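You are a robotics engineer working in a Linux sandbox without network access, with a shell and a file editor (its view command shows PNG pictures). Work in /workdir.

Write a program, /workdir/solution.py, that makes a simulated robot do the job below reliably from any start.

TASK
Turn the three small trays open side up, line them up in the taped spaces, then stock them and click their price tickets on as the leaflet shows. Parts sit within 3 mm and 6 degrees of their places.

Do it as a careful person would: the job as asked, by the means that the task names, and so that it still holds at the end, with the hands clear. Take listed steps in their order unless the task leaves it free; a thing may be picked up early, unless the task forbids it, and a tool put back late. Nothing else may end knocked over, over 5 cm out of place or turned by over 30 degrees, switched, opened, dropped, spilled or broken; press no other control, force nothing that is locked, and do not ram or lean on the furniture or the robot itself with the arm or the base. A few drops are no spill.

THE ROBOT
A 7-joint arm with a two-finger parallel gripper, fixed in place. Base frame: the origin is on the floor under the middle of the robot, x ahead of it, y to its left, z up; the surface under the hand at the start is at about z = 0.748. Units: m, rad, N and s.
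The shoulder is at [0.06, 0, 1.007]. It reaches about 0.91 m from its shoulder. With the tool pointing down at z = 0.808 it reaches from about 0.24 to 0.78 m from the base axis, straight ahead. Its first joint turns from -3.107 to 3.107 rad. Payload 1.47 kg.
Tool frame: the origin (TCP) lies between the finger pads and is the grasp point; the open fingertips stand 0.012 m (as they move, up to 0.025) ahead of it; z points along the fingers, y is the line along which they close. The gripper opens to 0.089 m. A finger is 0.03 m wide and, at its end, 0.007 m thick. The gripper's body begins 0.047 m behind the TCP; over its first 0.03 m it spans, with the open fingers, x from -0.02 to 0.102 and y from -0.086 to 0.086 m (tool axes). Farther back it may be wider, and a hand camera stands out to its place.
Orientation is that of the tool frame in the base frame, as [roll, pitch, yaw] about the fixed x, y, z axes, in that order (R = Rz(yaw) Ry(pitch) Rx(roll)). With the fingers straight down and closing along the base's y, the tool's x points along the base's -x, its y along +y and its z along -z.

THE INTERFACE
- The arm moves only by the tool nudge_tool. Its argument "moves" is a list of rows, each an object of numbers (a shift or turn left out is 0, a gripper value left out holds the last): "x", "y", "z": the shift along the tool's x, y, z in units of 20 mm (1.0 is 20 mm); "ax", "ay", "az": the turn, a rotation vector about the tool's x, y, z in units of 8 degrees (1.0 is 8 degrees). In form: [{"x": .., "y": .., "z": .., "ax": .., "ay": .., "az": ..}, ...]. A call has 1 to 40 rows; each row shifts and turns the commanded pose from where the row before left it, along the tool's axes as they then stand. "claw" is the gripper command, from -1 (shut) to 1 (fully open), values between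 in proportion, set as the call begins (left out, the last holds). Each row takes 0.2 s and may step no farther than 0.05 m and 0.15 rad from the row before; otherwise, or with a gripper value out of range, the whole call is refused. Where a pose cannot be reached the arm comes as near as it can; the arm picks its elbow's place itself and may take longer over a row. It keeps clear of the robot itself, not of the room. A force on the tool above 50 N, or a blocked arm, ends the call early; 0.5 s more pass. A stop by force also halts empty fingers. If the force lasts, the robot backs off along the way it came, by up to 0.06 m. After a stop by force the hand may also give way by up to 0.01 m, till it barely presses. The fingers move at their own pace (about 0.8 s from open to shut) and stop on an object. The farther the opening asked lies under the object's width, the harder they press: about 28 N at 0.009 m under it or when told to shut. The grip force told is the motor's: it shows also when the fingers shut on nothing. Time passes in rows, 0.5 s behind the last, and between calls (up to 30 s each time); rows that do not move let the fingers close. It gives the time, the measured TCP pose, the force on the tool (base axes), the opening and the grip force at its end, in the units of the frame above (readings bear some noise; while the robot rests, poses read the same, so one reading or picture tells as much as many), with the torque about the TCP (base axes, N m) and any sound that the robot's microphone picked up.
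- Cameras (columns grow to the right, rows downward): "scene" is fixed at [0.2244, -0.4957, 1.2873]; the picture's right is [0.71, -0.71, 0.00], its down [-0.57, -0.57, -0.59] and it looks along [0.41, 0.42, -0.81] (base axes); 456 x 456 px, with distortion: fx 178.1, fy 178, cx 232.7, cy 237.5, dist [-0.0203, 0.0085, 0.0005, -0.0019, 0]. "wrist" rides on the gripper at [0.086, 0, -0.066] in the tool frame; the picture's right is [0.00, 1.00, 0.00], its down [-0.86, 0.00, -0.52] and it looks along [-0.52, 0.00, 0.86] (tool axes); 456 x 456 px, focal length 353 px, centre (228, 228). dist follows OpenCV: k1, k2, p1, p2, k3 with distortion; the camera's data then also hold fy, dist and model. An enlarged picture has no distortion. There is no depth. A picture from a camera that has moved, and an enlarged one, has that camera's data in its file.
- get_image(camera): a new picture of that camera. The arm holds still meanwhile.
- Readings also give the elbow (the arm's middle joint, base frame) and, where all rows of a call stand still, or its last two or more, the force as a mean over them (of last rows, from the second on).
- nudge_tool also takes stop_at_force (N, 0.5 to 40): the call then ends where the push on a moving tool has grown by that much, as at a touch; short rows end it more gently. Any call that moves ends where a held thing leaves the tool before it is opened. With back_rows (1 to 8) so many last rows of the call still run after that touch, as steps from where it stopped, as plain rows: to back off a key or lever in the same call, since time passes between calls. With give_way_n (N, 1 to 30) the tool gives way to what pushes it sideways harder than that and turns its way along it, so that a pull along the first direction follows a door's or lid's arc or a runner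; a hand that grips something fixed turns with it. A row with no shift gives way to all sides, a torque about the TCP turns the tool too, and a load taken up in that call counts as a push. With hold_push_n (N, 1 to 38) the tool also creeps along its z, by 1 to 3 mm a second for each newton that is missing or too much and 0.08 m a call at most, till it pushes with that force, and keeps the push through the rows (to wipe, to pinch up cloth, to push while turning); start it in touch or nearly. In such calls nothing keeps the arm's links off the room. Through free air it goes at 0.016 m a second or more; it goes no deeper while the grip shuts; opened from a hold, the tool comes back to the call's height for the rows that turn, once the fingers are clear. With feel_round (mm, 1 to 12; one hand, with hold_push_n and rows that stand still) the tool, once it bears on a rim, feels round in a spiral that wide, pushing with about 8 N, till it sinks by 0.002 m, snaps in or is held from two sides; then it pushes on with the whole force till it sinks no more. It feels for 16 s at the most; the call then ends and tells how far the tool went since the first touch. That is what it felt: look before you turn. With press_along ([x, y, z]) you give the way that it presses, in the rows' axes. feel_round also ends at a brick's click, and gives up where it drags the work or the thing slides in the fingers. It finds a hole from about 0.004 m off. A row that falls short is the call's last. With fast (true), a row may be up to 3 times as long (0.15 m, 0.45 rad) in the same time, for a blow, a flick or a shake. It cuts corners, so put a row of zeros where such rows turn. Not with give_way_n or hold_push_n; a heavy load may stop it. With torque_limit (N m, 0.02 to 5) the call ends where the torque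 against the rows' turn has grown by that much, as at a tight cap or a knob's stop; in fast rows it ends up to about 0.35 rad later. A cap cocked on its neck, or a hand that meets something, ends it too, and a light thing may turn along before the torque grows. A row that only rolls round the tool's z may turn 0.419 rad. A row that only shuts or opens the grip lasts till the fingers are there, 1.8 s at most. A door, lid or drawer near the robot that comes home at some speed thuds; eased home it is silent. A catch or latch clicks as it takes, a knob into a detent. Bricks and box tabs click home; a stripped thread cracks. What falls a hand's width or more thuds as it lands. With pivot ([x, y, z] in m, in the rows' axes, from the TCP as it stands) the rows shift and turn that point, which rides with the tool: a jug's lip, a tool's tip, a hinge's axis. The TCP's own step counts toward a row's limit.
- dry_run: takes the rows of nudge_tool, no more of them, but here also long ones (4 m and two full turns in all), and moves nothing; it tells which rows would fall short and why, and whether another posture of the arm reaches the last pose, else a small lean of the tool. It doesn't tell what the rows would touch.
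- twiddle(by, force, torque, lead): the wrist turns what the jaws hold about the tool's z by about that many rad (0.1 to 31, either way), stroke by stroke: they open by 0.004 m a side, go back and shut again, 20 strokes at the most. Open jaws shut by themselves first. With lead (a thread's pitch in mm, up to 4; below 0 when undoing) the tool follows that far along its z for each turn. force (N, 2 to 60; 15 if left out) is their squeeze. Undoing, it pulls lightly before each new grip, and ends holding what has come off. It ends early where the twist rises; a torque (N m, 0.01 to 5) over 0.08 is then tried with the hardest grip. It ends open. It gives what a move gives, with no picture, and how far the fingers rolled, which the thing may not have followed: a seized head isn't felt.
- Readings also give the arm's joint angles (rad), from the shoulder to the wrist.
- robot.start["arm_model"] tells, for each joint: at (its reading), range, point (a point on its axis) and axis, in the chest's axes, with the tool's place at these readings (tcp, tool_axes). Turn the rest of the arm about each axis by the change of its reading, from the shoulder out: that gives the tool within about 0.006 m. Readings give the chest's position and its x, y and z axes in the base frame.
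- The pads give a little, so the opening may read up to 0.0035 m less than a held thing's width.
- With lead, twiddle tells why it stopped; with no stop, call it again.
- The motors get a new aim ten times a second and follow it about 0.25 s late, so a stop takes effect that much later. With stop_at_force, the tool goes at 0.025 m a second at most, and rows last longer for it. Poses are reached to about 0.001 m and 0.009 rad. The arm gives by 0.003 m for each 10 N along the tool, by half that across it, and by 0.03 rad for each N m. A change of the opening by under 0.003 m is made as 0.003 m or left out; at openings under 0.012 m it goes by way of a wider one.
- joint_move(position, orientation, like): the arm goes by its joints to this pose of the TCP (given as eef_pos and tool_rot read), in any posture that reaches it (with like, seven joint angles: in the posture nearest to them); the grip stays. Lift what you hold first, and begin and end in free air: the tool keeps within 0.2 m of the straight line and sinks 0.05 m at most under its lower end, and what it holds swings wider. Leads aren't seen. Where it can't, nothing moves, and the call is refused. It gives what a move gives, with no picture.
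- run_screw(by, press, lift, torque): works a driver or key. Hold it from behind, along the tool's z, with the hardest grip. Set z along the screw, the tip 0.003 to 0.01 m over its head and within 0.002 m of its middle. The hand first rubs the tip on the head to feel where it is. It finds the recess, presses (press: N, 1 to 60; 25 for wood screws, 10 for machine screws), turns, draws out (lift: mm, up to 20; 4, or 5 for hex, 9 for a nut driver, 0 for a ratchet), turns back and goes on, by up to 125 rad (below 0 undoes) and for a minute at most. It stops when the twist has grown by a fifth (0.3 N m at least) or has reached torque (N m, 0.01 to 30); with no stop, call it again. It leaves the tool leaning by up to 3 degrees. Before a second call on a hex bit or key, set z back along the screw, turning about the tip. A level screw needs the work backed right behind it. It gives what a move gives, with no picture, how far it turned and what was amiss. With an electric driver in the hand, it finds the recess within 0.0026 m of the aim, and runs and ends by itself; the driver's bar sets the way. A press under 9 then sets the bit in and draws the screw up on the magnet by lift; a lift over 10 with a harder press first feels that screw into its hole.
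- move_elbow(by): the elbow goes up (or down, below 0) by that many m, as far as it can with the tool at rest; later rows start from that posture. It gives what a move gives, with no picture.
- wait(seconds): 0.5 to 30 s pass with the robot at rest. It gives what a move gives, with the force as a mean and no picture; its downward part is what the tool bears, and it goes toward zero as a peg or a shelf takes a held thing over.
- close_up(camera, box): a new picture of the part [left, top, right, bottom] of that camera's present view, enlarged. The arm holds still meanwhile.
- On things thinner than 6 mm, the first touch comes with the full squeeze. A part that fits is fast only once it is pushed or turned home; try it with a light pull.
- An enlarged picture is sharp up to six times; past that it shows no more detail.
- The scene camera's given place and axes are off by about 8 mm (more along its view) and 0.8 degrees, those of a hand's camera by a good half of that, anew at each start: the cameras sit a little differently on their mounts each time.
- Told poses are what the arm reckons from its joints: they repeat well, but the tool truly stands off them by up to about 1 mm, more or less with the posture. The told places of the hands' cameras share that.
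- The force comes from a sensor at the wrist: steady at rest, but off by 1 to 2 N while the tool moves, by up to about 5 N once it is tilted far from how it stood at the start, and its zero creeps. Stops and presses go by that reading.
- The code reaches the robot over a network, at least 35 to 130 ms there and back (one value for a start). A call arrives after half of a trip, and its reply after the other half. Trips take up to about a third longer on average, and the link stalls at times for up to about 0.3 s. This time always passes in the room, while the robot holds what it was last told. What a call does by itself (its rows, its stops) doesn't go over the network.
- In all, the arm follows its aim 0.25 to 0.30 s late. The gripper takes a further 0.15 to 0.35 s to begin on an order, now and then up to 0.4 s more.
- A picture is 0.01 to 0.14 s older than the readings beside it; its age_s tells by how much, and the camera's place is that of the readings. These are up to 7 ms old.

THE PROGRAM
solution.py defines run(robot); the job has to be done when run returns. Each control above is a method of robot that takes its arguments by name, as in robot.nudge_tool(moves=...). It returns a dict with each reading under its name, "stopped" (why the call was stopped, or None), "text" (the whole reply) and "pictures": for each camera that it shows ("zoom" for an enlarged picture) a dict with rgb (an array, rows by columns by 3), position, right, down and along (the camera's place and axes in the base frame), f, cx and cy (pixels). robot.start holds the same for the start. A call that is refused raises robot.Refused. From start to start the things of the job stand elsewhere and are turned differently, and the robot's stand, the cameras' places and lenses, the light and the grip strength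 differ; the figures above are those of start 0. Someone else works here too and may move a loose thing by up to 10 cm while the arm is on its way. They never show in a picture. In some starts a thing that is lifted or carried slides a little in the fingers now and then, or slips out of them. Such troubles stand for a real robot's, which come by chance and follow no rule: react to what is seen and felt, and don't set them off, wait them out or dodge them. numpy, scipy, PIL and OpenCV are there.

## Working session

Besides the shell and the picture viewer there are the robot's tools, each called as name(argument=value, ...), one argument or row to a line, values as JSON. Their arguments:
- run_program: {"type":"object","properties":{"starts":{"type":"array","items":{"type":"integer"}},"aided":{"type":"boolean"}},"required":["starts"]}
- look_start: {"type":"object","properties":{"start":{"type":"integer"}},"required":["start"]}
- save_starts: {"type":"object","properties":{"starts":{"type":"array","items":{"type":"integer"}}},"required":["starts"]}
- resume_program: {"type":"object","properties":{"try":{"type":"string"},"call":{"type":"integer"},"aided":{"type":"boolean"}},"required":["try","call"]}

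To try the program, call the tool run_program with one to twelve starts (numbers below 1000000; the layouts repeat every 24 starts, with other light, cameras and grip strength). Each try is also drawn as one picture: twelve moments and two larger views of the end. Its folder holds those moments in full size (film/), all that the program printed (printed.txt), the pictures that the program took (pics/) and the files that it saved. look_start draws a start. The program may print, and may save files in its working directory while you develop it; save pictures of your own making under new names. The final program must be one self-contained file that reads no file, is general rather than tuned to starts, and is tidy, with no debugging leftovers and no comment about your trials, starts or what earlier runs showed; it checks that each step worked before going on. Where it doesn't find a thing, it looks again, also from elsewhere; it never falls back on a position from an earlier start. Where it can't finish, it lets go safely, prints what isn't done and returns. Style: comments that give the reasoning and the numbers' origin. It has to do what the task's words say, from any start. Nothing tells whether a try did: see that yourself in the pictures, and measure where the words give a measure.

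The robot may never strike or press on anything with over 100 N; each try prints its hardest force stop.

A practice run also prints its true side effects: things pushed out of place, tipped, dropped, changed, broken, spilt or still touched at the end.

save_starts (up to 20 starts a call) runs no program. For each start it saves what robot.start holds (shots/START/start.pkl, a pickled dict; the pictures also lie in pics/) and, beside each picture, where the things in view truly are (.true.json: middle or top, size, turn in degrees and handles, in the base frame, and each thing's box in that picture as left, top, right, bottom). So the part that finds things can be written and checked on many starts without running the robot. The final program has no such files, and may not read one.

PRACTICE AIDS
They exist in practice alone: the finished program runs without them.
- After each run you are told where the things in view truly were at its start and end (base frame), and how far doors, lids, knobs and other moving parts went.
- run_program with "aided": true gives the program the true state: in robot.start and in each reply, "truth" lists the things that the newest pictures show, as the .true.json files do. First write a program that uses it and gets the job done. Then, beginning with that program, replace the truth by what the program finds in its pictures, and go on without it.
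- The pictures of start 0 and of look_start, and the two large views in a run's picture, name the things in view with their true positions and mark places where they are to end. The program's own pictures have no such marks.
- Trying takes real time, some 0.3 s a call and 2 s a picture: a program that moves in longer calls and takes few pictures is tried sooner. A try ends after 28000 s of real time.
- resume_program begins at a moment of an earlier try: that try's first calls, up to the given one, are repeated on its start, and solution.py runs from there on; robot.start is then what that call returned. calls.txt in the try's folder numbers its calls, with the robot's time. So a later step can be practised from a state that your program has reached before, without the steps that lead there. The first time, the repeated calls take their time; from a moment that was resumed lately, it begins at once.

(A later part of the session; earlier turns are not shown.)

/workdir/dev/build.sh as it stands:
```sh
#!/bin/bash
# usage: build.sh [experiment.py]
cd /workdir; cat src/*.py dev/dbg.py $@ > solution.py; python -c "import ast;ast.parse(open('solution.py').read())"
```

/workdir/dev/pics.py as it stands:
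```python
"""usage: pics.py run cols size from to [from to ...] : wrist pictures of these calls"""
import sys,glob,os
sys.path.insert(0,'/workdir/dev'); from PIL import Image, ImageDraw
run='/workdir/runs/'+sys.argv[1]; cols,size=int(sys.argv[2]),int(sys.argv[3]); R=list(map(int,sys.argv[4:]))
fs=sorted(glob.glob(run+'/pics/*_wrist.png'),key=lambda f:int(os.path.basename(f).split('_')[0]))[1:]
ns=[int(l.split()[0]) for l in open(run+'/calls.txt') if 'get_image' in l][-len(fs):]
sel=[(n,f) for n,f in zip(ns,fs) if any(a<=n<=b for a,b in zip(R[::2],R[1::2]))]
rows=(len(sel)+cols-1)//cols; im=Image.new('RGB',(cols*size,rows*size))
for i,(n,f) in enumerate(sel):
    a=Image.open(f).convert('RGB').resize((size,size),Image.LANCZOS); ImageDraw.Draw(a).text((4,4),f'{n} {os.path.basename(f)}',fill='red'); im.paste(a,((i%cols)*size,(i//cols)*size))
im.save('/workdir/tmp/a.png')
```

View /workdir/tmp/a.png

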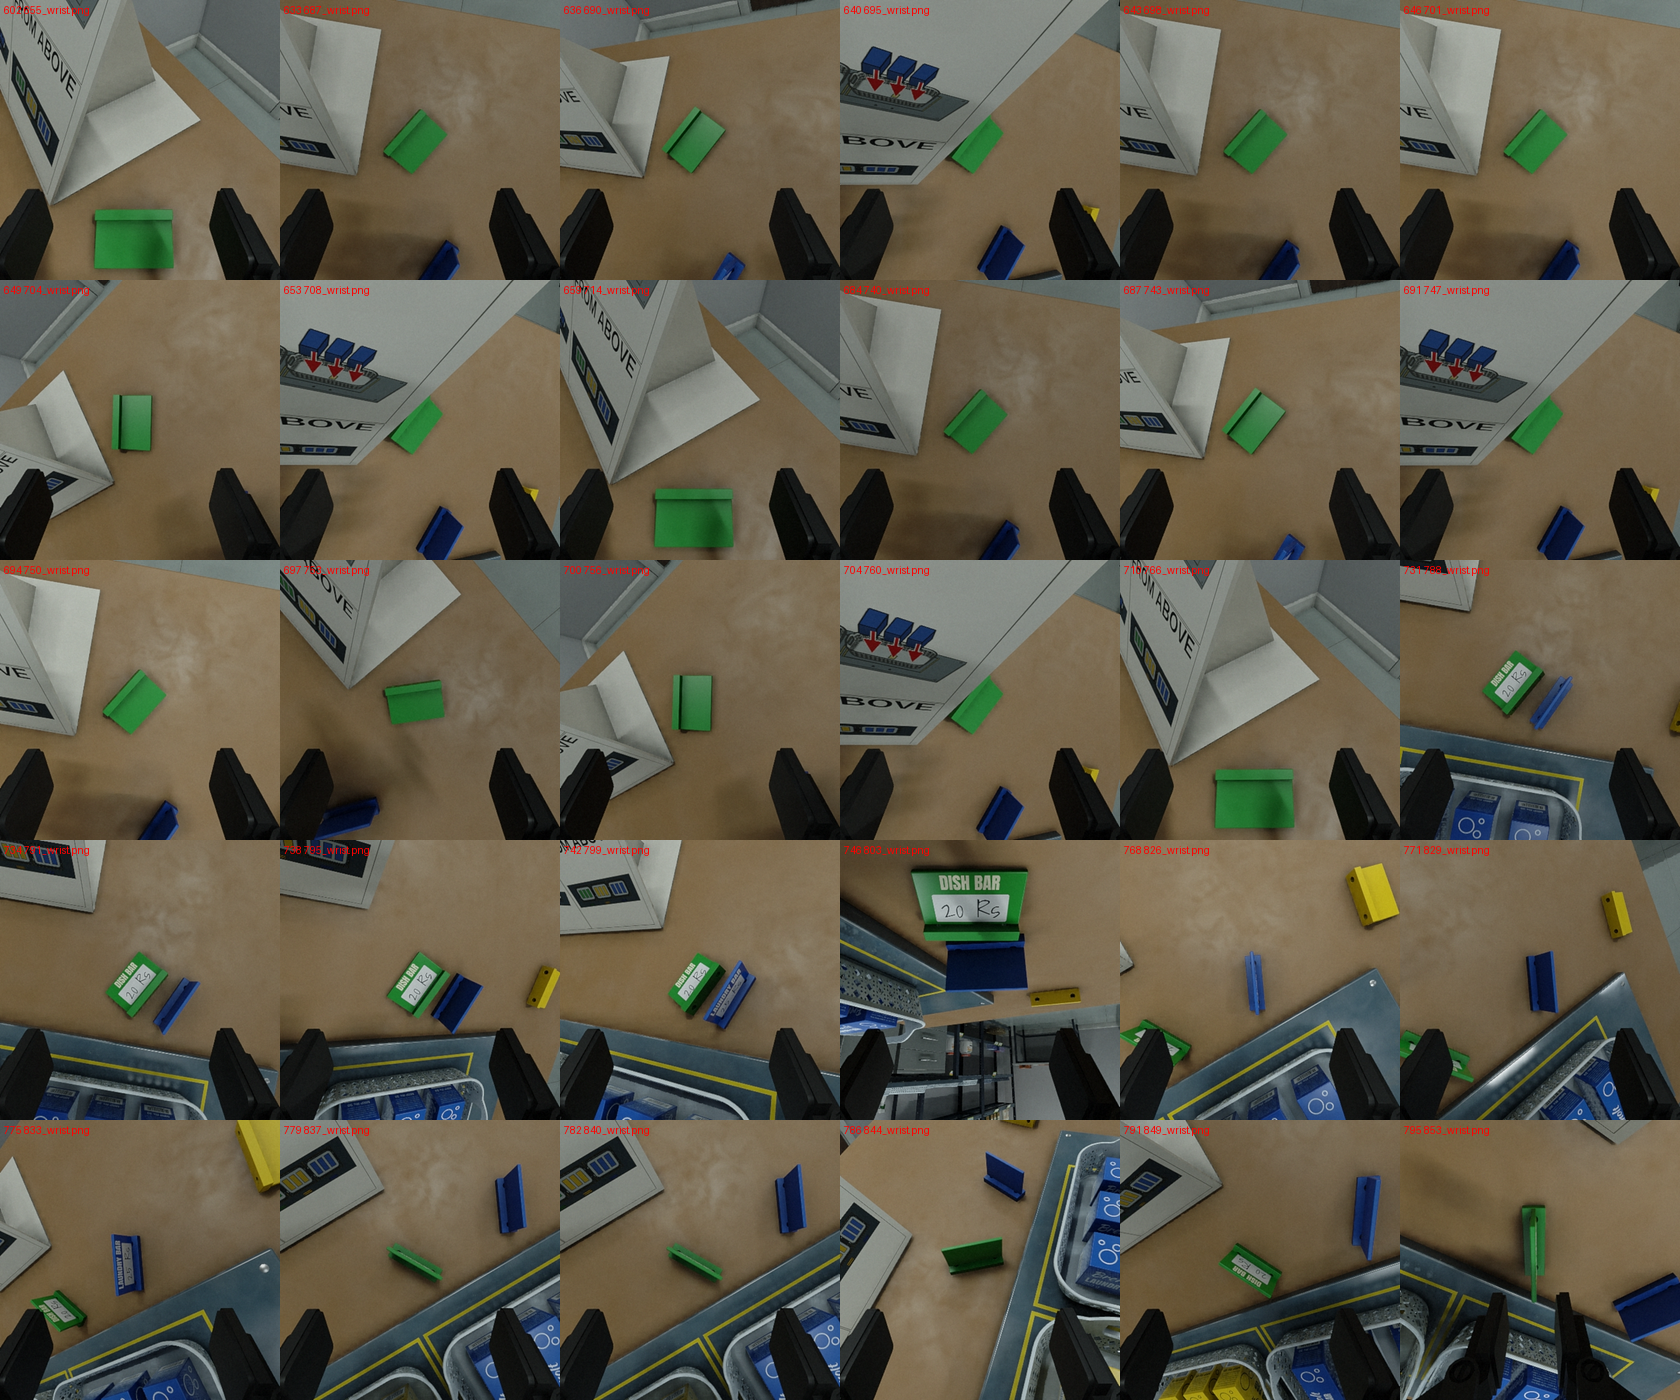

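```bash
cd /workdir && cat src/d_scene.py | sed -n 1,468p | cut -c1-140 | grep -v "^\s*\(LOG\|DBG\|SHOW\|KEEP\)(" | sed -n 60,470p
```

```text
        return solid

    def all(self, kind, colour=None):
        return [thing for thing in self.things
                if thing.kind == kind and colour in (None, thing.colour)]

    def loose(self, *but):
        return [thing for thing in self.things if thing.kind != "tray" and thing not in but]

    def missing(self, colour):
        """The kinds of which not all of that colour are known."""
        return [kind for kind in NUMBER if len(self.all(kind, colour)) < NUMBER[kind]]

    def renew(self, old, new):
        self.things = [thing for thing in self.things + [new] if thing not in (old, None)]
        return new

    def space(self, colour):
        return self.plate @ pose(Y * SPACES[colour] * SPACE_PITCH)

    def outward(self, point):
        """The azimuth of a point as seen from the shoulder."""
        x, y, _ = point - self.arm.model.shoulder
        return np.arctan2(y, x)

    def tray_at(self, point):
        return next((tray for tray in self.all("tray")
                     if over(point, tray.frame, 0, TRAY_RIM[:2])), None)

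    def inside(self, tray):
        return [thing for thing in self.loose() if tray and self.tray_at(thing.place) is tray]

    def floor(self, point):
        """The height of what a thing at this point rests on; None where nothing can rest."""
        if self.tray_at(point) and self.tray_at(point).state == "up":
            return self.plate[2, 3] + TRAY_FLOOR
        if over(point, self.plate, PLATE_MIDDLE, PLATE_HALF):
            return self.plate[2, 3]
        if self.leaflet is not None and over(point, self.leaflet, 0.2, (0.195, LEAFLET_HALF)):
            return None
        on_bench = over(point, self.plate, np.mean(BENCH_X), (np.ptp(BENCH_X) / 2, BENCH_Y))
        return self.plate[2, 3] - PLATE_THICK if on_bench else None

    # Getting about

    def whim(self):
        """Added to the costs of choices, so that what has just failed is tried in another way."""
        return 0.5 * self.failures * self.rng.random()

    def clearance(self, postures, body, obstacles):
        """The least gap to the obstacles that the arm, with `body` in its tool frame, leaves."""
        model = self.arm.model
        return min(body.moved(model.forward(postures)[0]).spacing(obstacles),
                   model.links(postures).spacing(self.ground + self.walls + self.solids()))

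    def routes(self, start, goal, body, *but, straight=False):
        """Clear ways from one posture to another, each a list of postures with the joints moving
        evenly in between. The `straight` ways keep the TCP over the line between the ends, and so
        over the bench; if they can, so high that a sagging load doesn't catch on a tray. Where the
        direct way isn't clear, the arm is first drawn in and up, and at last also swung away from
        the wall."""
        model, obstacles = self.arm.model, self.obstacles(*but)

        def clear(stops, gap=0.012, sag=0):
            raised = obstacles.moved(pose(sag * Z))
            margin = min(gap, self.clearance([start, goal], body, raised) - 0.001)
            legs = (np.linspace(a, b, 3 + int(np.abs(b - a).max() / 0.04))
                    for a, b in zip([start] + stops, stops))
            return all(self.clearance(leg, body, raised) > margin for leg in legs)

        def drawn_in(q, part, swing):
            return q + part * np.array([-swing * q[0], -0.55 - q[1], -q[2], 1.9 - q[3], 0, 0, 0])

        sags = (SAG[self.taken.kind], 0) if self.taken else (0,)
        for sag, rise in product(sags, (0, 0.015, 0.03, 0.07, 0.12)) if straight else ():
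            even = np.linspace(start, goal, 3 + int(np.abs(goal - start).max() / 0.35))
            poses = model.forward(even)[0]
            poses[:, :3, 3] = np.linspace(poses[0, :3, 3], poses[-1, :3, 3], len(even)) + rise * Z
            postures, arrived = model.solve(poses[1:-1], even[1:-1])
            stops = [*postures, goal]
            if (arrived.all() and all(map(model.in_reach, poses[1:-1]))
                    and clear(stops) and clear(stops, 0.002, sag)):
                yield stops
        detours = sorted(product((0, 0.12, 0.3, 0.6, 1), repeat=2), key=sum)
        for swing, parts in product((0, 0.7), detours):
            stops = [drawn_in(q, part, swing) for q, part in zip((start, goal), parts) if part]
            if clear([*stops, goal]):
                yield [*stops, goal]

    def travel(self, T, posture, load=None):
        """Takes the tool, and a load in its frame, to a pose. No joint turns by more than 1.2 rad
        in one call, so that the robot has no reason to choose another way than the checked one.
        A load goes straight, and in steps of 60 mm, which are slow: should it slip, it isn't flung
        off the bench."""
        arm = self.arm
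        body = hand(max(arm.opening, round(arm.gap, 3))) + (load or Solid())
        stops = next(self.routes(arm.posture, posture, body, straight=bool(load)), None)
        if stops is None:
            raise Trouble("no clear way there")
        postures = []
        for a, b in zip([arm.posture] + stops, stops):
            length = apart(*arm.model.forward([a, b])[0]) if load else 0
            count = 1 + int(max(np.abs(b - a).max() / 1.2, length / 0.06))
            postures += list(np.linspace(a, b, count + 1)[1:])
        for stop, q in zip([*arm.model.forward(postures)[0][:-1], T], postures):
            arm.swing(stop, q)

    def postures_along(self, path, near=None):
        """Postures along a path of tool poses; None if the arm can't follow it. They are sought
        from either end: close to the robot, the path's end may need the elbow swung aside."""
        model, obstacles = self.arm.model, self.ground + self.walls + self.solids()
        for way in (1, -1):
            for start in model.postures(path[::way][0], self.arm.posture if near is None else near):
                postures = model.follow(start, path[::way])
                if postures is not None and model.links(postures).spacing(obstacles) > 0.005:
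                    return postures[::way]
        return None

    def posture_for(self, path, body, obstacles, margin):
        """The same, if `body` (in the tool frame) also keeps a margin to the obstacles."""
        if all(map(self.arm.model.in_reach, path)) and body.moved(path).spacing(obstacles) > margin:
            return self.postures_along(path)
        return None

    def back_off(self):
        """After trouble: sets down what the hand may hold, opens a little, and rises."""
        arm = self.arm
        for _ in range(3):
            try:
                arm.call(arm.robot.wait, seconds=0.5)
                if arm.holding:
                    height = arm.aim[2, 3] - PLATE_TOP + PLATE_THICK
                    low, bench = (shifted(arm.aim, -Z * max(0, height - left)) for left in (0.2, 0))
                    arm.slide(low, pressing=True)
                    arm.slide(bench, step=0.003, stop_at_force=4, pressing=True)
                    arm.grip(min(OPEN, arm.gap + 0.008))
                back = arm.aim @ pose(-0.02 * Z)
                arm.slide(back, shifted(back @ pose(-0.02 * Z), 0.06 * Z), step=0.01, pressing=True)
                return
            except Trouble as trouble:
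                if arm.short and not arm.holding:       # it is as high as it reaches
                    return
                print(f"While backing off: {trouble}.")

    # Looking

    def snap(self):
        """A picture from where the hand is."""
        screen = fingers(round(self.arm.gap, 3)).moved(self.arm.tool)
        return View(self.arm.picture(), screen, self.gain, self.mount)

    def go_look(self, target, distance, toward=Z, side=None):
        """Takes the camera to see the target from a direction, or as nearly so as the arm can.
        The sides lie 10 degrees off the plate's edges: pixel rows along an edge make it step.
        With the elbow bent by over 2.55 rad the hand would come too near the arm itself."""
        arm, outward = self.arm, self.outward(target)
        sides = np.radians(range(10, 360, 40)) if side is None else side + np.radians([0, 20, -20])
        present, trials = yaw_of(arm.tool), []
        for lean, azimuth, farther in product(range(-40, 41, 10), sides, (0, 0.06)):
            cost = (abs(lean) / 10 + farther * 20 + 0.15 * abs(wrap(azimuth - present))
                    + 0.3 * abs(wrap(azimuth - (outward if side is None else side))) + self.whim())
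            trials.append((cost, lean * DEG, distance + farther, heading(azimuth)))
        trials.sort(key=lambda trial: trial[0])
        obstacles = self.obstacles()
        for steeper, (_, lean, *rest) in product((0, 1, 10), trials):
            T = viewpoint(target, leaned(unit(toward + steeper * Z), outward, lean), *rest)
            postures = self.posture_for([T], hand(OPEN), obstacles, 0.02)
            if (postures is not None and postures[0, 3] < 2.55
                    and any(self.routes(arm.posture, postures[0], hand(OPEN)))):
                arm.grip(OPEN)
                return self.travel(T, postures[0])
        raise Trouble("no place to look from")

    def view(self, target, distance, toward=Z):
        self.go_look(target, distance, toward)
        return self.snap()

    def look(self, target, distance, toward=Z):
        self.notice(self.view(target, distance, toward))

    def in_plain_sight(self, point, view):
        """What stands in a tray shows well only from above that tray."""
        tray = self.tray_at(point)
        return not tray or np.linalg.norm((view.eye - tray.place)[:2]) < 0.08

    def notice(self, view):
        """Brings the cartons and tickets up to date with a picture. Those that it shows well are
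        fitted anew. One that no longer fits is kept only if its colour is still there and nothing
        explains that better: a lamp's sheen can hide half of a carton."""
        doubtful = []
        for thing in self.loose():
            others = self.obstacles(thing)
            if self.in_plain_sight(thing.place, view) and cover(thing, view, others)[0] > 0.75:
                fit = refine(thing, [view], others, reaches=(0.004, 0.0015, 0.001))
                coloured = cover(fit, view, others)[1]
                sure = fit.quality > 0.85 and coloured > 0.3
                self.renew(thing, oriented(fit, [view]) if sure else None)
                if not sure and coloured > (0.3 if fit.quality > 0.6 else 0.7):
                    doubtful.append(fit if fit.quality > 0.6 else replace(thing, quality=0.6))
        self.strays = []
        for colour in SPACES:
            self.discover(view, colour)
        for thing in doubtful:
            rivals = [other for other in self.loose()
                      if other.colour == thing.colour and other.solid.spacing(thing.solid) < -0.003]
            if all(other.quality < thing.quality for other in rivals):
                self.things = [other for other in self.things if other not in rivals] + [thing]

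    def discover(self, view, colour):
        """Adds the things behind the patches of a colour that no known thing explains."""
        pixel = view.pixel(view.on_level(view.centre, PLATE_TOP))
        unknown = np.ones(view.clear.shape, np.uint8)
        for thing in self.all("carton", colour) + self.all("ticket", colour):
            if cover(thing, view, Solid())[1] > 0.3:
                unknown &= 1 - view.draw(thing.parts())
        for _ in range(10):
            # Opening by 12 mm drops the tape, and the fringes left round known things.
            evidence = view.patches[colour] * unknown
            left = np.uint8(evidence * view.clear > 0.5)
            left = cv2.morphologyEx(left, cv2.MORPH_OPEN, disc(0.006 / pixel))
            count, labels, stats, middles = cv2.connectedComponentsWithStats(left)
            i = 1 + stats[1:, 4].argmax() if count > 1 else 0
            if not i or stats[i, 4] * pixel ** 2 < 0.0009:      # a tray's sticker is 6 cm2
                return
            patch, others = np.uint8(labels == i), self.solids()
            middle = view.on_level(middles[i], PLATE_TOP + 0.02)
            level = self.floor(middle)
            if level is not None and self.in_plain_sight(middle, view):
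                place = view.on_level(middles[i], level + 0.02) - 0.02 * Z
                reach = max(0.025, stats[i, 2:4].max() * pixel / 2 - 0.02)
                evidence *= cv2.dilate(patch, disc(0.020 / pixel))
                thing = identify(colour, place, reach, view, evidence, others)
                if thing and explains(thing, patch, view, others):
                    self.things.append(replace(oriented(thing, [view]), new=self.surveyed))
                    patch = view.draw(thing.parts())
                else:
                    self.strays.append((colour, middle))
            unknown &= 1 - patch

    def examine(self, colour, place, guess=None, reach=0.028):
        """Looks at a place from above and from the sides, and makes out the thing of that colour
        within `reach` and how it lies. It is first taken to be the `guess`, resting as usual."""
        def from_sides(*degrees):
            return [self.view(place, 0.28, leaned(Z, yaw + side * DEG, 28 * DEG))
                    for side in degrees]

        yaw = yaw_of(guess.frame if guess else self.plate)
        views = [self.view(place, 0.28), *from_sides(0, 180)]
        others, fits = self.obstacles(guess), []
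        if guess and guess.state != "askew":
            fits = [refine(replace(guess, state=state, frame=guess.frame @ spun(Z * half)),
                           views, others) for state, half in RESTS[guess.kind]]
        elif guess:
            fits = [refine(guess, views, others, level=False)]
        best = max(fits, key=lambda fit: fit.quality, default=None)
        if not best or best.quality < 0.85:
            views += from_sides(90, -90)
            self.renew(guess, None)
            fits = [refine(fit, views, others, level=fit.state != "askew") for fit in fits]
            fits += self.tumbled(colour, place, reach, views)
            # A free pose fits anything a little better than a resting one does.
            best = max(fits, key=lambda fit: fit.quality - 0.1 * (fit.state == "askew"),
                       default=None)
        self.renew(guess, None)
        if not best or best.quality < 0.6:
            return None
        if best.kind == "carton":
            if best.state == "askew":       # its ends tell which side is its top
                views += [self.view(best.centre, 0.28, unit(Z + 0.6 * end * best.body[:3, 0]))
                          for end in (1, -1)]
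            quarters = quarter_turns(best, views, others)
            if quarters:
                rolled = best.body @ about(best.middle, X * quarters * np.pi / 2)
                best = replace(best, state="askew", frame=rolled)
                best = refine(best, views, others, level=False)
        best = oriented(self.at_rest(best, views, others), views)
        return self.renew(None, replace(best, new=False))

    def make_sure(self, things):
        """Examines those that one picture from above doesn't settle."""
        for thing in things:
            if thing.new or thing.quality < 0.8:
                self.examine(thing.colour, thing.place, thing)

    def tumbled(self, colour, place, reach, views):
        """Fits, in any pose, of the things of that colour that aren't known to be elsewhere."""
        known = sum((thing.solid for thing in self.loose() if thing.colour == colour), Solid())
        others, found = self.obstacles(), []
        middle = thickest(views, place, reach, colour, known, others)
        lines = [fan(view, middle, colour, known, others) for view in views]
        for kind in self.missing(colour) or NUMBER:
            thing = Thing(kind, colour, "askew", pose(middle), among=known)
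            found += tumble(thing, lines, others, self.rng)[:5]
        enough = max(0.4, max(score for score, _ in found) - 0.1)
        fits = [refine(thing, views, others, level=False)
                for score, thing in found if score > enough]
        # The boxes for a tray's corner stand out from the true wall by up to 7 mm.
        return [fit for fit in fits if fit.solid.spacing(others) > -0.010]

    def at_rest(self, thing, views, others):
        """A thing that was fitted as askew, in its usual state if it is in one."""
        for state, half in RESTS[thing.kind] if thing.state == "askew" else ():
            frame = thing.body @ spun(Z * half) @ inverse(LAID if state == "lying" else np.eye(4))
            (x, y, z), level = frame[:3, 3], self.floor(frame[:3, 3])
            if frame[2, 2] > np.cos(10 * DEG) and level is not None and abs(z - level) < 0.006:
                resting = replace(thing, state=state, frame=flat(x, y, level, yaw_of(frame)))
                fit = refine(resting, views, others)
                if fit.quality > thing.quality - 0.12:
                    return fit
        return thing

    def survey(self):
        """Looks over the strip behind the plate from end to end, and beside the plate's ends."""
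        start = np.sign(apply(inverse(self.plate), self.arm.tool[:3, 3])[1]) or 1
        for y in start * np.linspace(0.5, -0.5, 6):
            self.look(apply(self.plate, (0.20 - 0.06 * (abs(y) > 0.4), y, 0)), 0.42)
        self.surveyed = True

    def search(self, colour, found):
        """Looks over the whole bench, beginning near the hand, till a thing of that colour is
        `found`; the second time at a slant, which moves a lamp's sheen. On cartons of its own
        colour a thing doesn't show from above, so their tray is examined from the sides."""
        start = self.arm.tool[:3, 3]
        places = apply(self.plate, lattice((0, 0.19, 0.36), np.arange(-2, 3) * SPACE_PITCH, 0))
        places = sorted(places.reshape(-1, 3), key=lambda at: np.linalg.norm((at - start)[:2]))
        tried = []
        for toward, place in product((Z, leaned(Z, 1.0, -10 * DEG)), places):
            if found():
                break
            self.look(place, 0.42, toward)
            stock = set(self.inside(self.tray_at(place))) & set(self.all("carton", colour))
            if stock and not found():
                self.examine(colour, place + 0.04 * Z, reach=0.13)
            for stray in [stray for shade, stray in self.strays if shade == colour]:
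                if not found() and all(np.linalg.norm(stray - other) > 0.02 for other in tried):
                    tried.append(stray)
                    self.examine(colour, stray)
        return found()

    def get_bearings(self):
        """Finds the plate, the camera's mount, the leaflet and the trays."""
        arm, shots = self.arm, []

        def shoot(target, distance, side, lean=0):
            self.go_look(target, distance, leaned(Z, side * DEG, lean * DEG), side * DEG)
            shots.append((arm.picture(), arm.tool))

        def views():
            return [View(picture, fingers(OPEN).moved(tool), self.gain, self.mount)
                    for picture, tool in shots]

        for x in (0.53, 0.42, 0.60):
            for y, side in ((0.25, 12), (0, -8), (-0.25, -12)):
                shoot(np.array([x, y, PLATE_TOP]), 0.53, side)
            self.gain = white_balance([picture for picture, _ in shots])
            score, plate = find_plate(views())
            if score > 0.6:     # a plate scores 0.9 to 1.4
                break
        else:
            raise Trouble("the plate isn't to be seen")
        overviews = len(shots)
        self.furnish(plate)
        self.walls += Solid.of(((-0.2, -0.6, 0), (0.3, 0.6, 0.08)),
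                               ((0.24, -0.6, 0), (0.5, 0.6, 0.27))).moved(plate)
        # Views with the camera on all sides of the hand tell its mount from the plate's place.
        for distance in (0.30, 0.36):
            for y, side, lean in ((-0.119, -110, -10), (-0.119, -20, 31), (0, 35, 10),
                                  (0.119, 20, 31), (0.119, 110, -10)):
                shoot(apply(plate, (0.02, y, 0)), distance, side, lean)
            self.plate, self.mount, miss = calibrate(views(), plate, shots[0][1])
            if miss < 0.4:      # a good fit misses by 0.2 px
                break
        else:
            raise Trouble("the tape can't be made out")
        for x in (0.26, 0.34):
            for y in (0.2, -0.2):
                shoot(apply(self.plate, (x, y, 0)), 0.42, 8, -8)
            self.leaflet = find_leaflet(views(), self.plate)
            if self.leaflet is not None:
                break
        self.furnish(self.plate)
        for colour in SPACES:
            middle = self.space(colour)[:3, 3]
            near = sorted(views()[:overviews], key=lambda view: np.linalg.norm(view.eye - middle))
            tray = find_tray(near[:2], middle, 0.1)
            self.things.append(replace(tray or Thing("tray", colour, "down", self.space(colour)),
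                                       colour=colour))

    def furnish(self, plate):
        """Sets up the fixed obstacles: bench, plate and studs; wall and leaflet."""
        (a, b), low = PLATE_HALF, -PLATE_THICK
        spans = [((BENCH_X[0], -1, low - 0.1), (1, 1, low)),
                 ((PLATE_MIDDLE - a, -b, low), (PLATE_MIDDLE + a, b, 0))]
        spans += [((STUD_X - 0.003, k * SPACE_PITCH + y - 0.003, 0),
                   (STUD_X + 0.003, k * SPACE_PITCH + y + 0.003, STUD_HEIGHT))
                  for k in SPACES.values() for y in (-0.025, 0.025)]
        self.ground = Solid.of(*spans).moved(plate)
        self.walls = Solid.of(((-0.4, BENCH_Y, low), (1, 1, 1))).moved(plate)
        if self.leaflet is not None:    # all that lies behind its face, with 3 mm to spare
            half = LEAFLET_HALF + 0.003
            sheet = Solid.of(((-0.003, -half, 0), (0.2, half, LEAFLET_LENGTH)))
            self.walls += sheet.moved(self.leaflet @ spun(Y * LEAFLET_LEAN))
```

```bash
cd /workdir && sed -n 1,55p src/i_mishaps.py | cut -c1-140; sed -n 136,195p src/i_mishaps.py | cut -c1-140
```

```text
# ------------------------------------------- things that are out of reach, in the way or askew

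def any_grips(thing):
    """Grips from all sides, for a thing that lies anyhow."""
    if thing.kind == "carton":
        return [grip for quarters in range(4)
                for grip in carton_grips(thing, range(-90, 91, 15), (0, 0.03, -0.03), quarters)]
    grips = [replace(grip, tool=spun(Z * half) @ grip.tool)
             for grip in lying_grips() for half in (0, np.pi)]
    for angle, depth in product(np.arange(0, 360, 20) * DEG, (0.010, 0.003)):
        cost, across, along = 200 * (0.010 - depth), turn(Y * angle) @ Z, turn(X * angle) @ Z
        for height in (0.005, 0.025, 0.042):
            grips += pinch(cost, TICKET_LENGTH, Z * height + depth * across, Y, across)
        for y in (0, 0.025, -0.025):
            for width, height in ((CARD, 0.038), (FOOT_WIDTH, FOOT_HEIGHT / 2)):
                grips += pinch(cost, width, np.array([0, y, height]) + depth * along, X, along)
    return grips


def set_aside(scene, thing, wanted=lambda goal: True):
    """A move that takes a thing to a free spot as it is, or None. One that is askew is let go
    just over the bench, and falls as it will."""
    if thing.state != "askew":
        grips = (carton_grips(thing) if thing.kind == "carton"
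                 else standing_grips() if thing.state == "up" else lying_grips())
        move = plan_move(scene, thing, grips, free_goals(scene, thing, thing.state), wanted)
        if move:
            return move
    under, goals = np.r_[thing.centre[:2], np.vstack(thing.parts())[:, 2].min()], []
    for fall in (0.001, 0.008, 0.016):
        lie = shifted(thing.body, fall * Z - under)
        goals += [replace(goal, cost=goal.cost + 200 * fall)
                  for goal in free_goals(scene, thing, "askew", lie)]
    return plan_move(scene, thing, any_grips(thing), goals, wanted)


def make_room(scene, solid, gap, *but):
    """Sets the nearest loose thing that is within `gap` of a solid down on a free spot. One that is
    wedged in is slid out, or else the next thing has to go: up to a carton's pitch farther, or two
    in a tray."""
    def distance(thing):
        return thing.solid.spacing(solid, 1)

    for thing in sorted(scene.loose(*but), key=distance):
        if distance(thing) < gap + CARTON_PITCH * (2 if scene.tray_at(thing.place) else 1):
            move = set_aside(scene, thing, lambda goal: distance(goal.thing) > gap + CARTON_PITCH)
            if move:
                carry(scene, move)
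            if move or distance(thing) < gap and drag(scene, thing):
                return
    raise Trouble("there is no room for the hand")




def part_trays(scene, thing):
    """Gets out a thing that has fallen between the corners of two trays, by sliding the outer one
    50 mm aside; the plate has 90 mm to spare there. The tray's next check lines it up again.
    Gives whether the thing was in such a place."""
    y = apply(inverse(scene.plate), thing.centre)[1]
    colour = "green" if y > 0 else "blue"
    tray, aside = scene.all("tray", colour)[0], scene.space(colour) @ pose(0.05 * np.sign(y) * Y)
    if (abs(abs(y) - SPACE_PITCH / 2) > 0.05 or thing.solid.spacing(tray.solid) > 0.025
            or scene.tray_at(thing.place) or near(tray.frame, aside, 0.025, 10)):
        return False
    shift_tray(scene, tray, aside)
    thing = scene.examine(thing.colour, thing.place, thing)
    move = thing and set_aside(scene, thing)
    if move:
        carry(scene, move)
    return True


def advance(scene, thing, move):
    """Makes the move. If none was found, the thing is slid out, or else a neighbour has to go."""
    if move:
        carry(scene, move)
    elif not drag(scene, thing) and not part_trays(scene, thing):
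        make_room(scene, thing.solid, 0.04, thing)


def right_up(scene, thing):
    """Stands a thing that is askew on a free spot. If the hand can't turn it so far, a ticket is
    laid down, and a carton stood on its end, from where it can be taken by any two sides."""
    grips = any_grips(thing)
    move = plan_move(scene, thing, grips, free_goals(scene, thing, "up"))
    if not move and thing.kind == "ticket":
        move = plan_move(scene, thing, grips, free_goals(scene, thing, "lying"))
    elif not move:
        middle = Z * CARTON[thing.colour][0] / 2
        ends = [pose(middle, turn(Y * side * np.pi / 2)) @ pose(-thing.middle) for side in (1, -1)]
        goals = [goal for lie in ends for goal in free_goals(scene, thing, "askew", lie)]
        can_lay = can_take(scene, carton_grips(thing, (-45, 45), (0.03, -0.03)), thing)
        move = plan_move(scene, thing, grips, goals, can_lay)
    advance(scene, thing, move or set_aside(scene, thing))


def clear_up(scene):
    """Finds what has slipped, and rights all that lies askew, from the top down."""
    lost, scene.taken = scene.taken, None
    if lost:
        for colour in SPACES:       # it may have knocked a tray aside
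            see_tray(scene, colour)
        scene.search(lost.colour, lambda: lost.kind not in scene.missing(lost.colour))
    for _ in range(6):
        scene.make_sure([thing for thing in scene.loose() if thing.new])
        askew = [thing for thing in scene.loose() if thing.state == "askew"]
        if not askew:
            return
        right_up(scene, max(askew, key=lambda thing: thing.centre[2]))
    raise Trouble("something stays askew")
```

```bash
cd /workdir && python dev/pics.py 074_start152 4 456 38 66
```

```text
(no output)
```

View /workdir/tmp/a.png

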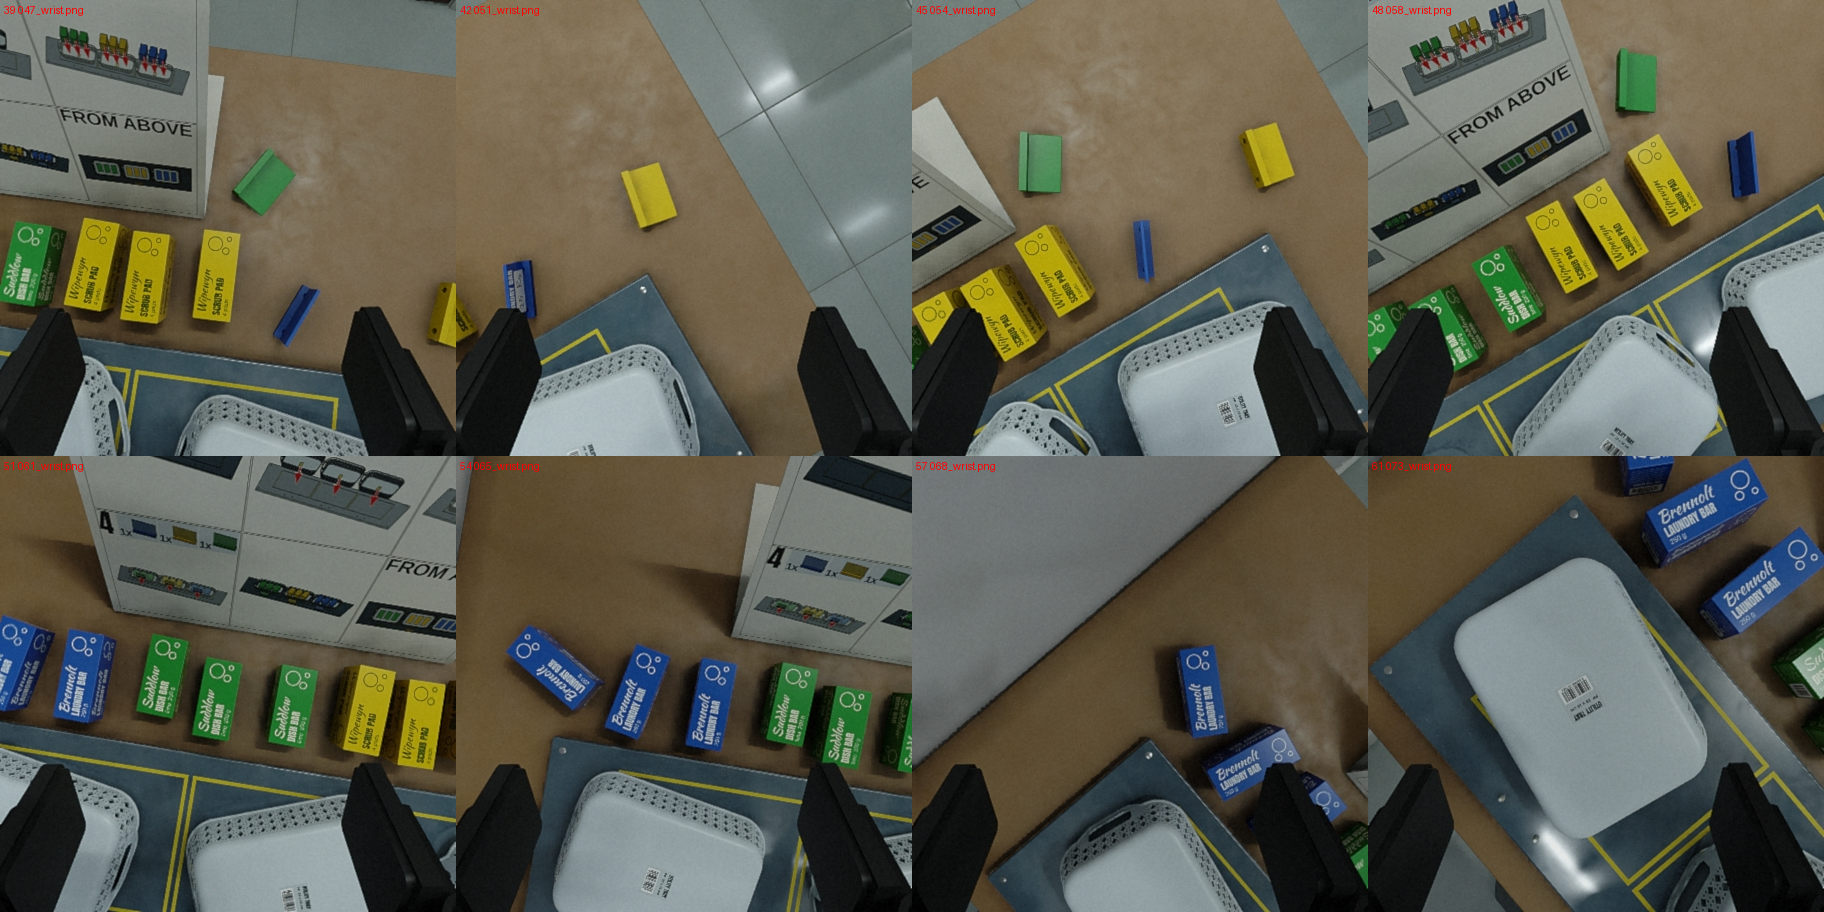

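```bash
cd /workdir && sh dev/build.sh
```

```text
(no output)
```

run_program(
  starts=[152,163],
)

```text
start 152: the program ran to its end; ended at 1427 s after 1041 calls; force stops 0; side effects: none; picture: runs/075_start152/film.png
truly, at the start (base frame, m): 
truly, at the end (base frame, m): small basket tray middle [0.4, 0.332, 0.786], turned -90.0 degrees; small basket tray middle [0.4, 0.095, 0.786], turned -90.0 degrees; small basket tray middle [0.4, -0.142, 0.786], turned -90.0 degrees; dish bar pack middle [0.4, 0.275, 0.779], turned 0.0 degrees; dish bar pack middle [0.4, 0.391, 0.779], turned 0.0 degrees; dish bar pack middle [0.401, 0.333, 0.779], turned 0.0 degrees; scrub pad pack middle [0.4, 0.037, 0.786], turned 0.0 degrees; scrub pad pack middle [0.4, 0.153, 0.786], turned 0.0 degrees; scrub pad pack middle [0.4, 0.095, 0.786], turned 0.0 degrees; laundry bar pack middle [0.401, -0.2, 0.782], turned 0.0 degrees; laundry bar pack middle [0.401, -0.083, 0.782], turned 0.0 degrees; laundry bar pack middle [0.4, -0.142, 0.782], turned 0.0 degrees; price ticket middle [0.275, 0.333, 0.781], turned -90.0 degrees; price ticket middle [0.275, 0.095, 0.781], turned -90.0 degrees; price ticket middle [0.275, -0.143, 0.781], turned -90.0 degrees
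Trying to click the green ticket on: the green ticket met something.
All done.

start 163: the program ran to its end; ended at 1681 s after 1210 calls; force stops 0; side effects: none; picture: runs/075_start163/film.png
truly, at the start (base frame, m): 
truly, at the end (base frame, m): small basket tray middle [0.45, 0.133, 0.786], turned -90.0 degrees; small basket tray middle [0.45, -0.105, 0.786], turned -90.0 degrees; small basket tray middle [0.45, -0.343, 0.786], turned -90.0 degrees; scrub pad pack middle [0.45, -0.162, 0.786], turned 0.0 degrees; laundry bar pack middle [0.45, -0.284, 0.782], turned 0.0 degrees; laundry bar pack middle [0.45, -0.342, 0.782], turned 0.0 degrees; laundry bar pack middle [0.45, -0.4, 0.782], turned 0.0 degrees; price ticket middle [0.325, -0.105, 0.781], turned -90.0 degrees; price ticket middle [0.325, -0.343, 0.781], turned -90.0 degrees
Trying to click the blue ticket on: the blue ticket has slipped.
All done.
```

```bash
cd /workdir; grep -n "met something" -B28 -A6 runs/075_start152/log.txt | cut -c1-260; ls runs/075_start152 | head -80 | tr '\n' ' '
```

```text
159-[545 t778 cpu41] route 0.02 0.01
160-[560 t797 cpu41] put tool [400.7 -83.2 808.8] err [-0.3  0.7 -0.1] F [-0.6 -1.1 -1.6] gap 40.0
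161-[568 t807 cpu41] seen blue up [ 0. -0.  0.] 0.13 1.0 1 0.0
162-[568 t807 cpu41] stock blue [(array([-0.2, -0.3]), 0.1, 1.0), (array([0.2, 0.2]), -0.2, 0.99)]
163-[572 t812 cpu42] MOVE carton blue up -> up cost 3.78 grip 1.0 tilt 24.0 24.0 open 64.0 43.6 rooms 0.05 2.73 from [196.9 443.8 -16. ] to [   0.1 -296.     3. ]
164-[576 t817 cpu42] hover 1.0 1.0 0.98 [ 0.3 -0.3] -0.05
165-[579 t824 cpu42] shut tool [594.2 536.4 786.9] err [ 0.5  0.5 -0.4] F [-0.8 -1.1  2.3] gap 40.0
166-[581 t827 cpu42] lifted tool [594.  536.1 871.7] err [ 0.3  0.2 -0.6] F [-1.  -1.2 -0.7] gap 40.0
167-[581 t827 cpu42] route 0.02 0.01
168-[602 t852 cpu42] put tool [ 394.8 -199.8  807.1] err [-1.2  0.1  0.3] F [-1.4 -2.4 -0.3] gap 40.0
169-[609 t861 cpu42] seen blue up [ 0.3 -0.2  0. ] 0.17 1.0 1 0.0
170-[609 t861 cpu42] stock blue [(array([-0.1, -0.5]), 0.1, 1.0), (array([0.2, 0.2]), -0.2, 1.0), (array([-1.7,  0.5]), -0.1, 0.99)]
171-[609 t861 cpu43] MOVE carton blue up -> up cost 5.19 grip 0.0 tilt 0.0 0.0 open 43.6 43.6 rooms 2.78 2.41 from [  -1.5 -295.6    3. ] to [   0.3 -296.1    3. ]
172-[614 t868 cpu43] hover 0.97 1.0 0.75 [-0.3  0.3] 0.03
173-[617 t874 cpu43] shut tool [ 399.  -199.5  808.1] err [-0.7 -0.1 -0.3] F [-0.7 -1.2  0.9] gap 40.0
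174-[618 t876 cpu43] put tool [ 401.1 -200.   808.1] err [-0.3 -0.1 -0.8] F [-0.6 -1.5  0.7] gap 40.0
175-[626 t885 cpu43] seen blue up [0.1 0.1 0. ] 0.15 0.99 1 0.0
176-[626 t885 cpu43] stock blue [(array([-0.2, -0.3]), 0.1, 1.0), (array([0.1, 0.4]), -0.2, 1.0), (array([ 0.1, -0.1]), -0.1, 1.0)]
177-[626 t885 cpu43] STEP click the green ticket on
178-[639 t899 cpu44] examine green ticket [0.41, 1.0, 0.64] [ 328.3 -244.4  -16. ]
179-[639 t899 cpu44] examined green ticket lying 1.0 [ 328.1 -244.1  -16. ] z [-0.5 -0.8 -0.2] x [ 0.1  0.2 -1. ]
180-[639 t899 cpu46] MOVE ticket green lying -> up cost 2.43 grip 0.62 tilt 60.0 34.31 open 88.7 88.7 rooms 0.39 0.17 from [ 328.1 -244.1  -16. ] to [ 170. -280.  -16.]
181-[645 t908 cpu46] hover 1.0 1.0 0.98 [0.  0.2] -0.05
182-[648 t915 cpu46] shut tool [ 726.8 -150.5  762.8] err [-0.4 -0.2 -0.4] F [-1.7 -2.1  4.6] gap 70.0
183-[650 t918 cpu46] lifted tool [ 727.  -150.7  847.4] err [-0.2 -0.4 -0.8] F [-1.5 -2.3  4.1] gap 70.0
184-[650 t918 cpu46] route 0.04 0
185-[659 t929 cpu46] route 0.04 0
186-[668 t942 cpu46] put tool [ 727.2 -150.4  764.4] err [-0.  -0.1  0.7] F [-1.4 -2.2  4.3] gap 70.0
187:[671 t946 cpu46] PRINT Trying to click the green ticket on: the green ticket met something.
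188-[673 t949 cpu46] STEP click the green ticket on
189-[683 t960 cpu46] examine green ticket [0.39, 1.0, 0.66] [ 328.1 -244.1  -16. ]
190-[683 t960 cpu46] examined green ticket lying 1.0 [ 328.1 -244.   -16. ] z [-0.5 -0.8 -0.2] x [ 0.1  0.2 -1. ]
191-[699 t980 cpu47] examine green ticket [0.34, 1.0, 0.66] [ 328.  -244.3  -16. ]
192-[699 t980 cpu47] examined green ticket lying 1.0 [ 328.3 -243.8  -16. ] z [-0.5 -0.8 -0.2] x [ 0.1  0.2 -1. ]
193-[699 t980 cpu49] MOVE ticket green lying -> up cost 3.0 grip 1.09 tilt 60.0 34.31 open 88.7 88.7 rooms 0.39 0.18 from [ 328.3 -243.8  -16. ] to [ 170. -240.  -16.]
calls.txt e0819.pkl film film.png log.txt n0042.jpg n0042.pkl n0045.jpg n0045.pkl n0048.jpg n0048.pkl n0051.jpg n0051.pkl n0054.jpg n0054.pkl n0057.jpg n0057.pkl n0061.jpg n0061.pkl n0071.jpg n0071.pkl n0076.jpg n0076.pkl n0088.jpg n0088.pkl n0091.jpg n0091.pkl n0103.jpg n0103.pkl n0106.jpg n0106.pkl n0128.jpg n0128.pkl n0131.jpg n0131.pkl n0151.jpg n0151.pkl n0156.jpg n0156.pkl n0177.jpg n0177.pkl n0180.jpg n0180.pkl n0185.jpg n0185.pkl n0197.jpg n0197.pkl n0200.jpg n0200.pkl n0212.jpg n0212.pkl n0248.jpg n0248.pkl n0251.jpg n0251.pkl n0289.jpg n0289.pkl n0292.jpg n0292.pkl n0341.jpg n0341.pkl n0356.jpg n0356.pkl n0359.jpg n0359.pkl n0384.jpg n0384.pkl n0399.jpg n0399.pkl n0404.jpg n0404.pkl n0407.jpg n0407.pkl n0435.jpg n0435.pkl n0439.jpg n0439.pkl n0465.jpg n0465.pkl n0469.jpg 
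```

```bash
cd /workdir && cat tmp/w2.py; cat src/d_scene.py | grep -n "LOG\|SHOW\|KEEP" | cut -c1-200; python dev/mont.py 4 456 runs/075_start152/n0042.jpg runs/075_start152/n0045.jpg runs/075_start152/n0048.jpg runs/075_start152/n0076.jpg runs/075_start152/n0088.jpg runs/075_start152/n0341.jpg runs/075_start152/n0384.jpg runs/075_start152/n0435.jpg
```

```text
exec(open('dev/lib.py').read())
_id=identify
def identify(colour, place, reach, view, evidence, others):
    trials = [trial for kind, state in (("carton", "up"), ("ticket", "lying"), ("ticket", "up"))
              for trial in match(Thing(kind, colour, state, pose(place)), view, evidence, reach)]
    print(' identify',colour,P(place),round(reach,3))
    for s,t in trials:
        f=refine(t,[view],others); print('   ',t.kind,t.state,round(s,2),P(t.place),round(yaw_of(t.frame)/DEG),'->',round(f.quality,2),P(f.place),round(yaw_of(f.frame)/DEG),np.round(cover(f,view,others),2))
    return _id(colour, place, reach, view, evidence, others)
for f in sys.argv[1:]:
    sc=runscene(f); sc.surveyed=True; P=lambda p: np.round(apply(inverse(sc.plate),p)[:2]*1e3).astype(int).tolist()
    sc.things=[Thing(*t) for t in pickle.loads(sc.d['before'])]
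    v=runview(sc,picof(f),round(sc.d['gap'],3)); print(f)
    for t in sc.loose():
        o=sc.obstacles(t); c=cover(t,v,o)
        if c[0]>0.3: fit=refine(t,[v],o,reaches=(0.004,0.0015,0.001)); print(' known',t,t.state,P(t.place),round(t.quality,2),np.round(c,2),'->',round(fit.quality,2),P(fit.place))
    sc.notice(v); print([(str(t),P(t.place),round(t.quality,2),t.new) for t in sc.loose() if cover(t,v,Solid())[0]>0.3])
    show([overlay(v,sc.things),np.repeat(np.uint8(cv2.resize(v.patches['green'],None,fx=2,fy=2)*255)[...,None],3,2)],2)
142:                LOG('route', sag, rise) if self.taken else 0
316:        LOG('examine', colour, guess and guess.kind, [round(f.quality, 2) for f in fits], apply(inverse(self.plate), place) * 1e3)
326:        KEEP(self, views, colour, place, guess)
339:        LOG('examined', str(best), best.state, best.quality, apply(inverse(self.plate), best.place) * 1e3, 'z', best.body[:3, 2], 'x', best.body[:3, 0])
340:        SHOW(self, views, [best], 'exam')
361:        LOG('tumbled', [(t.kind[0], round(float(s), 2)) for s, t in found], [round(f.quality, 2) for f in fits])
```

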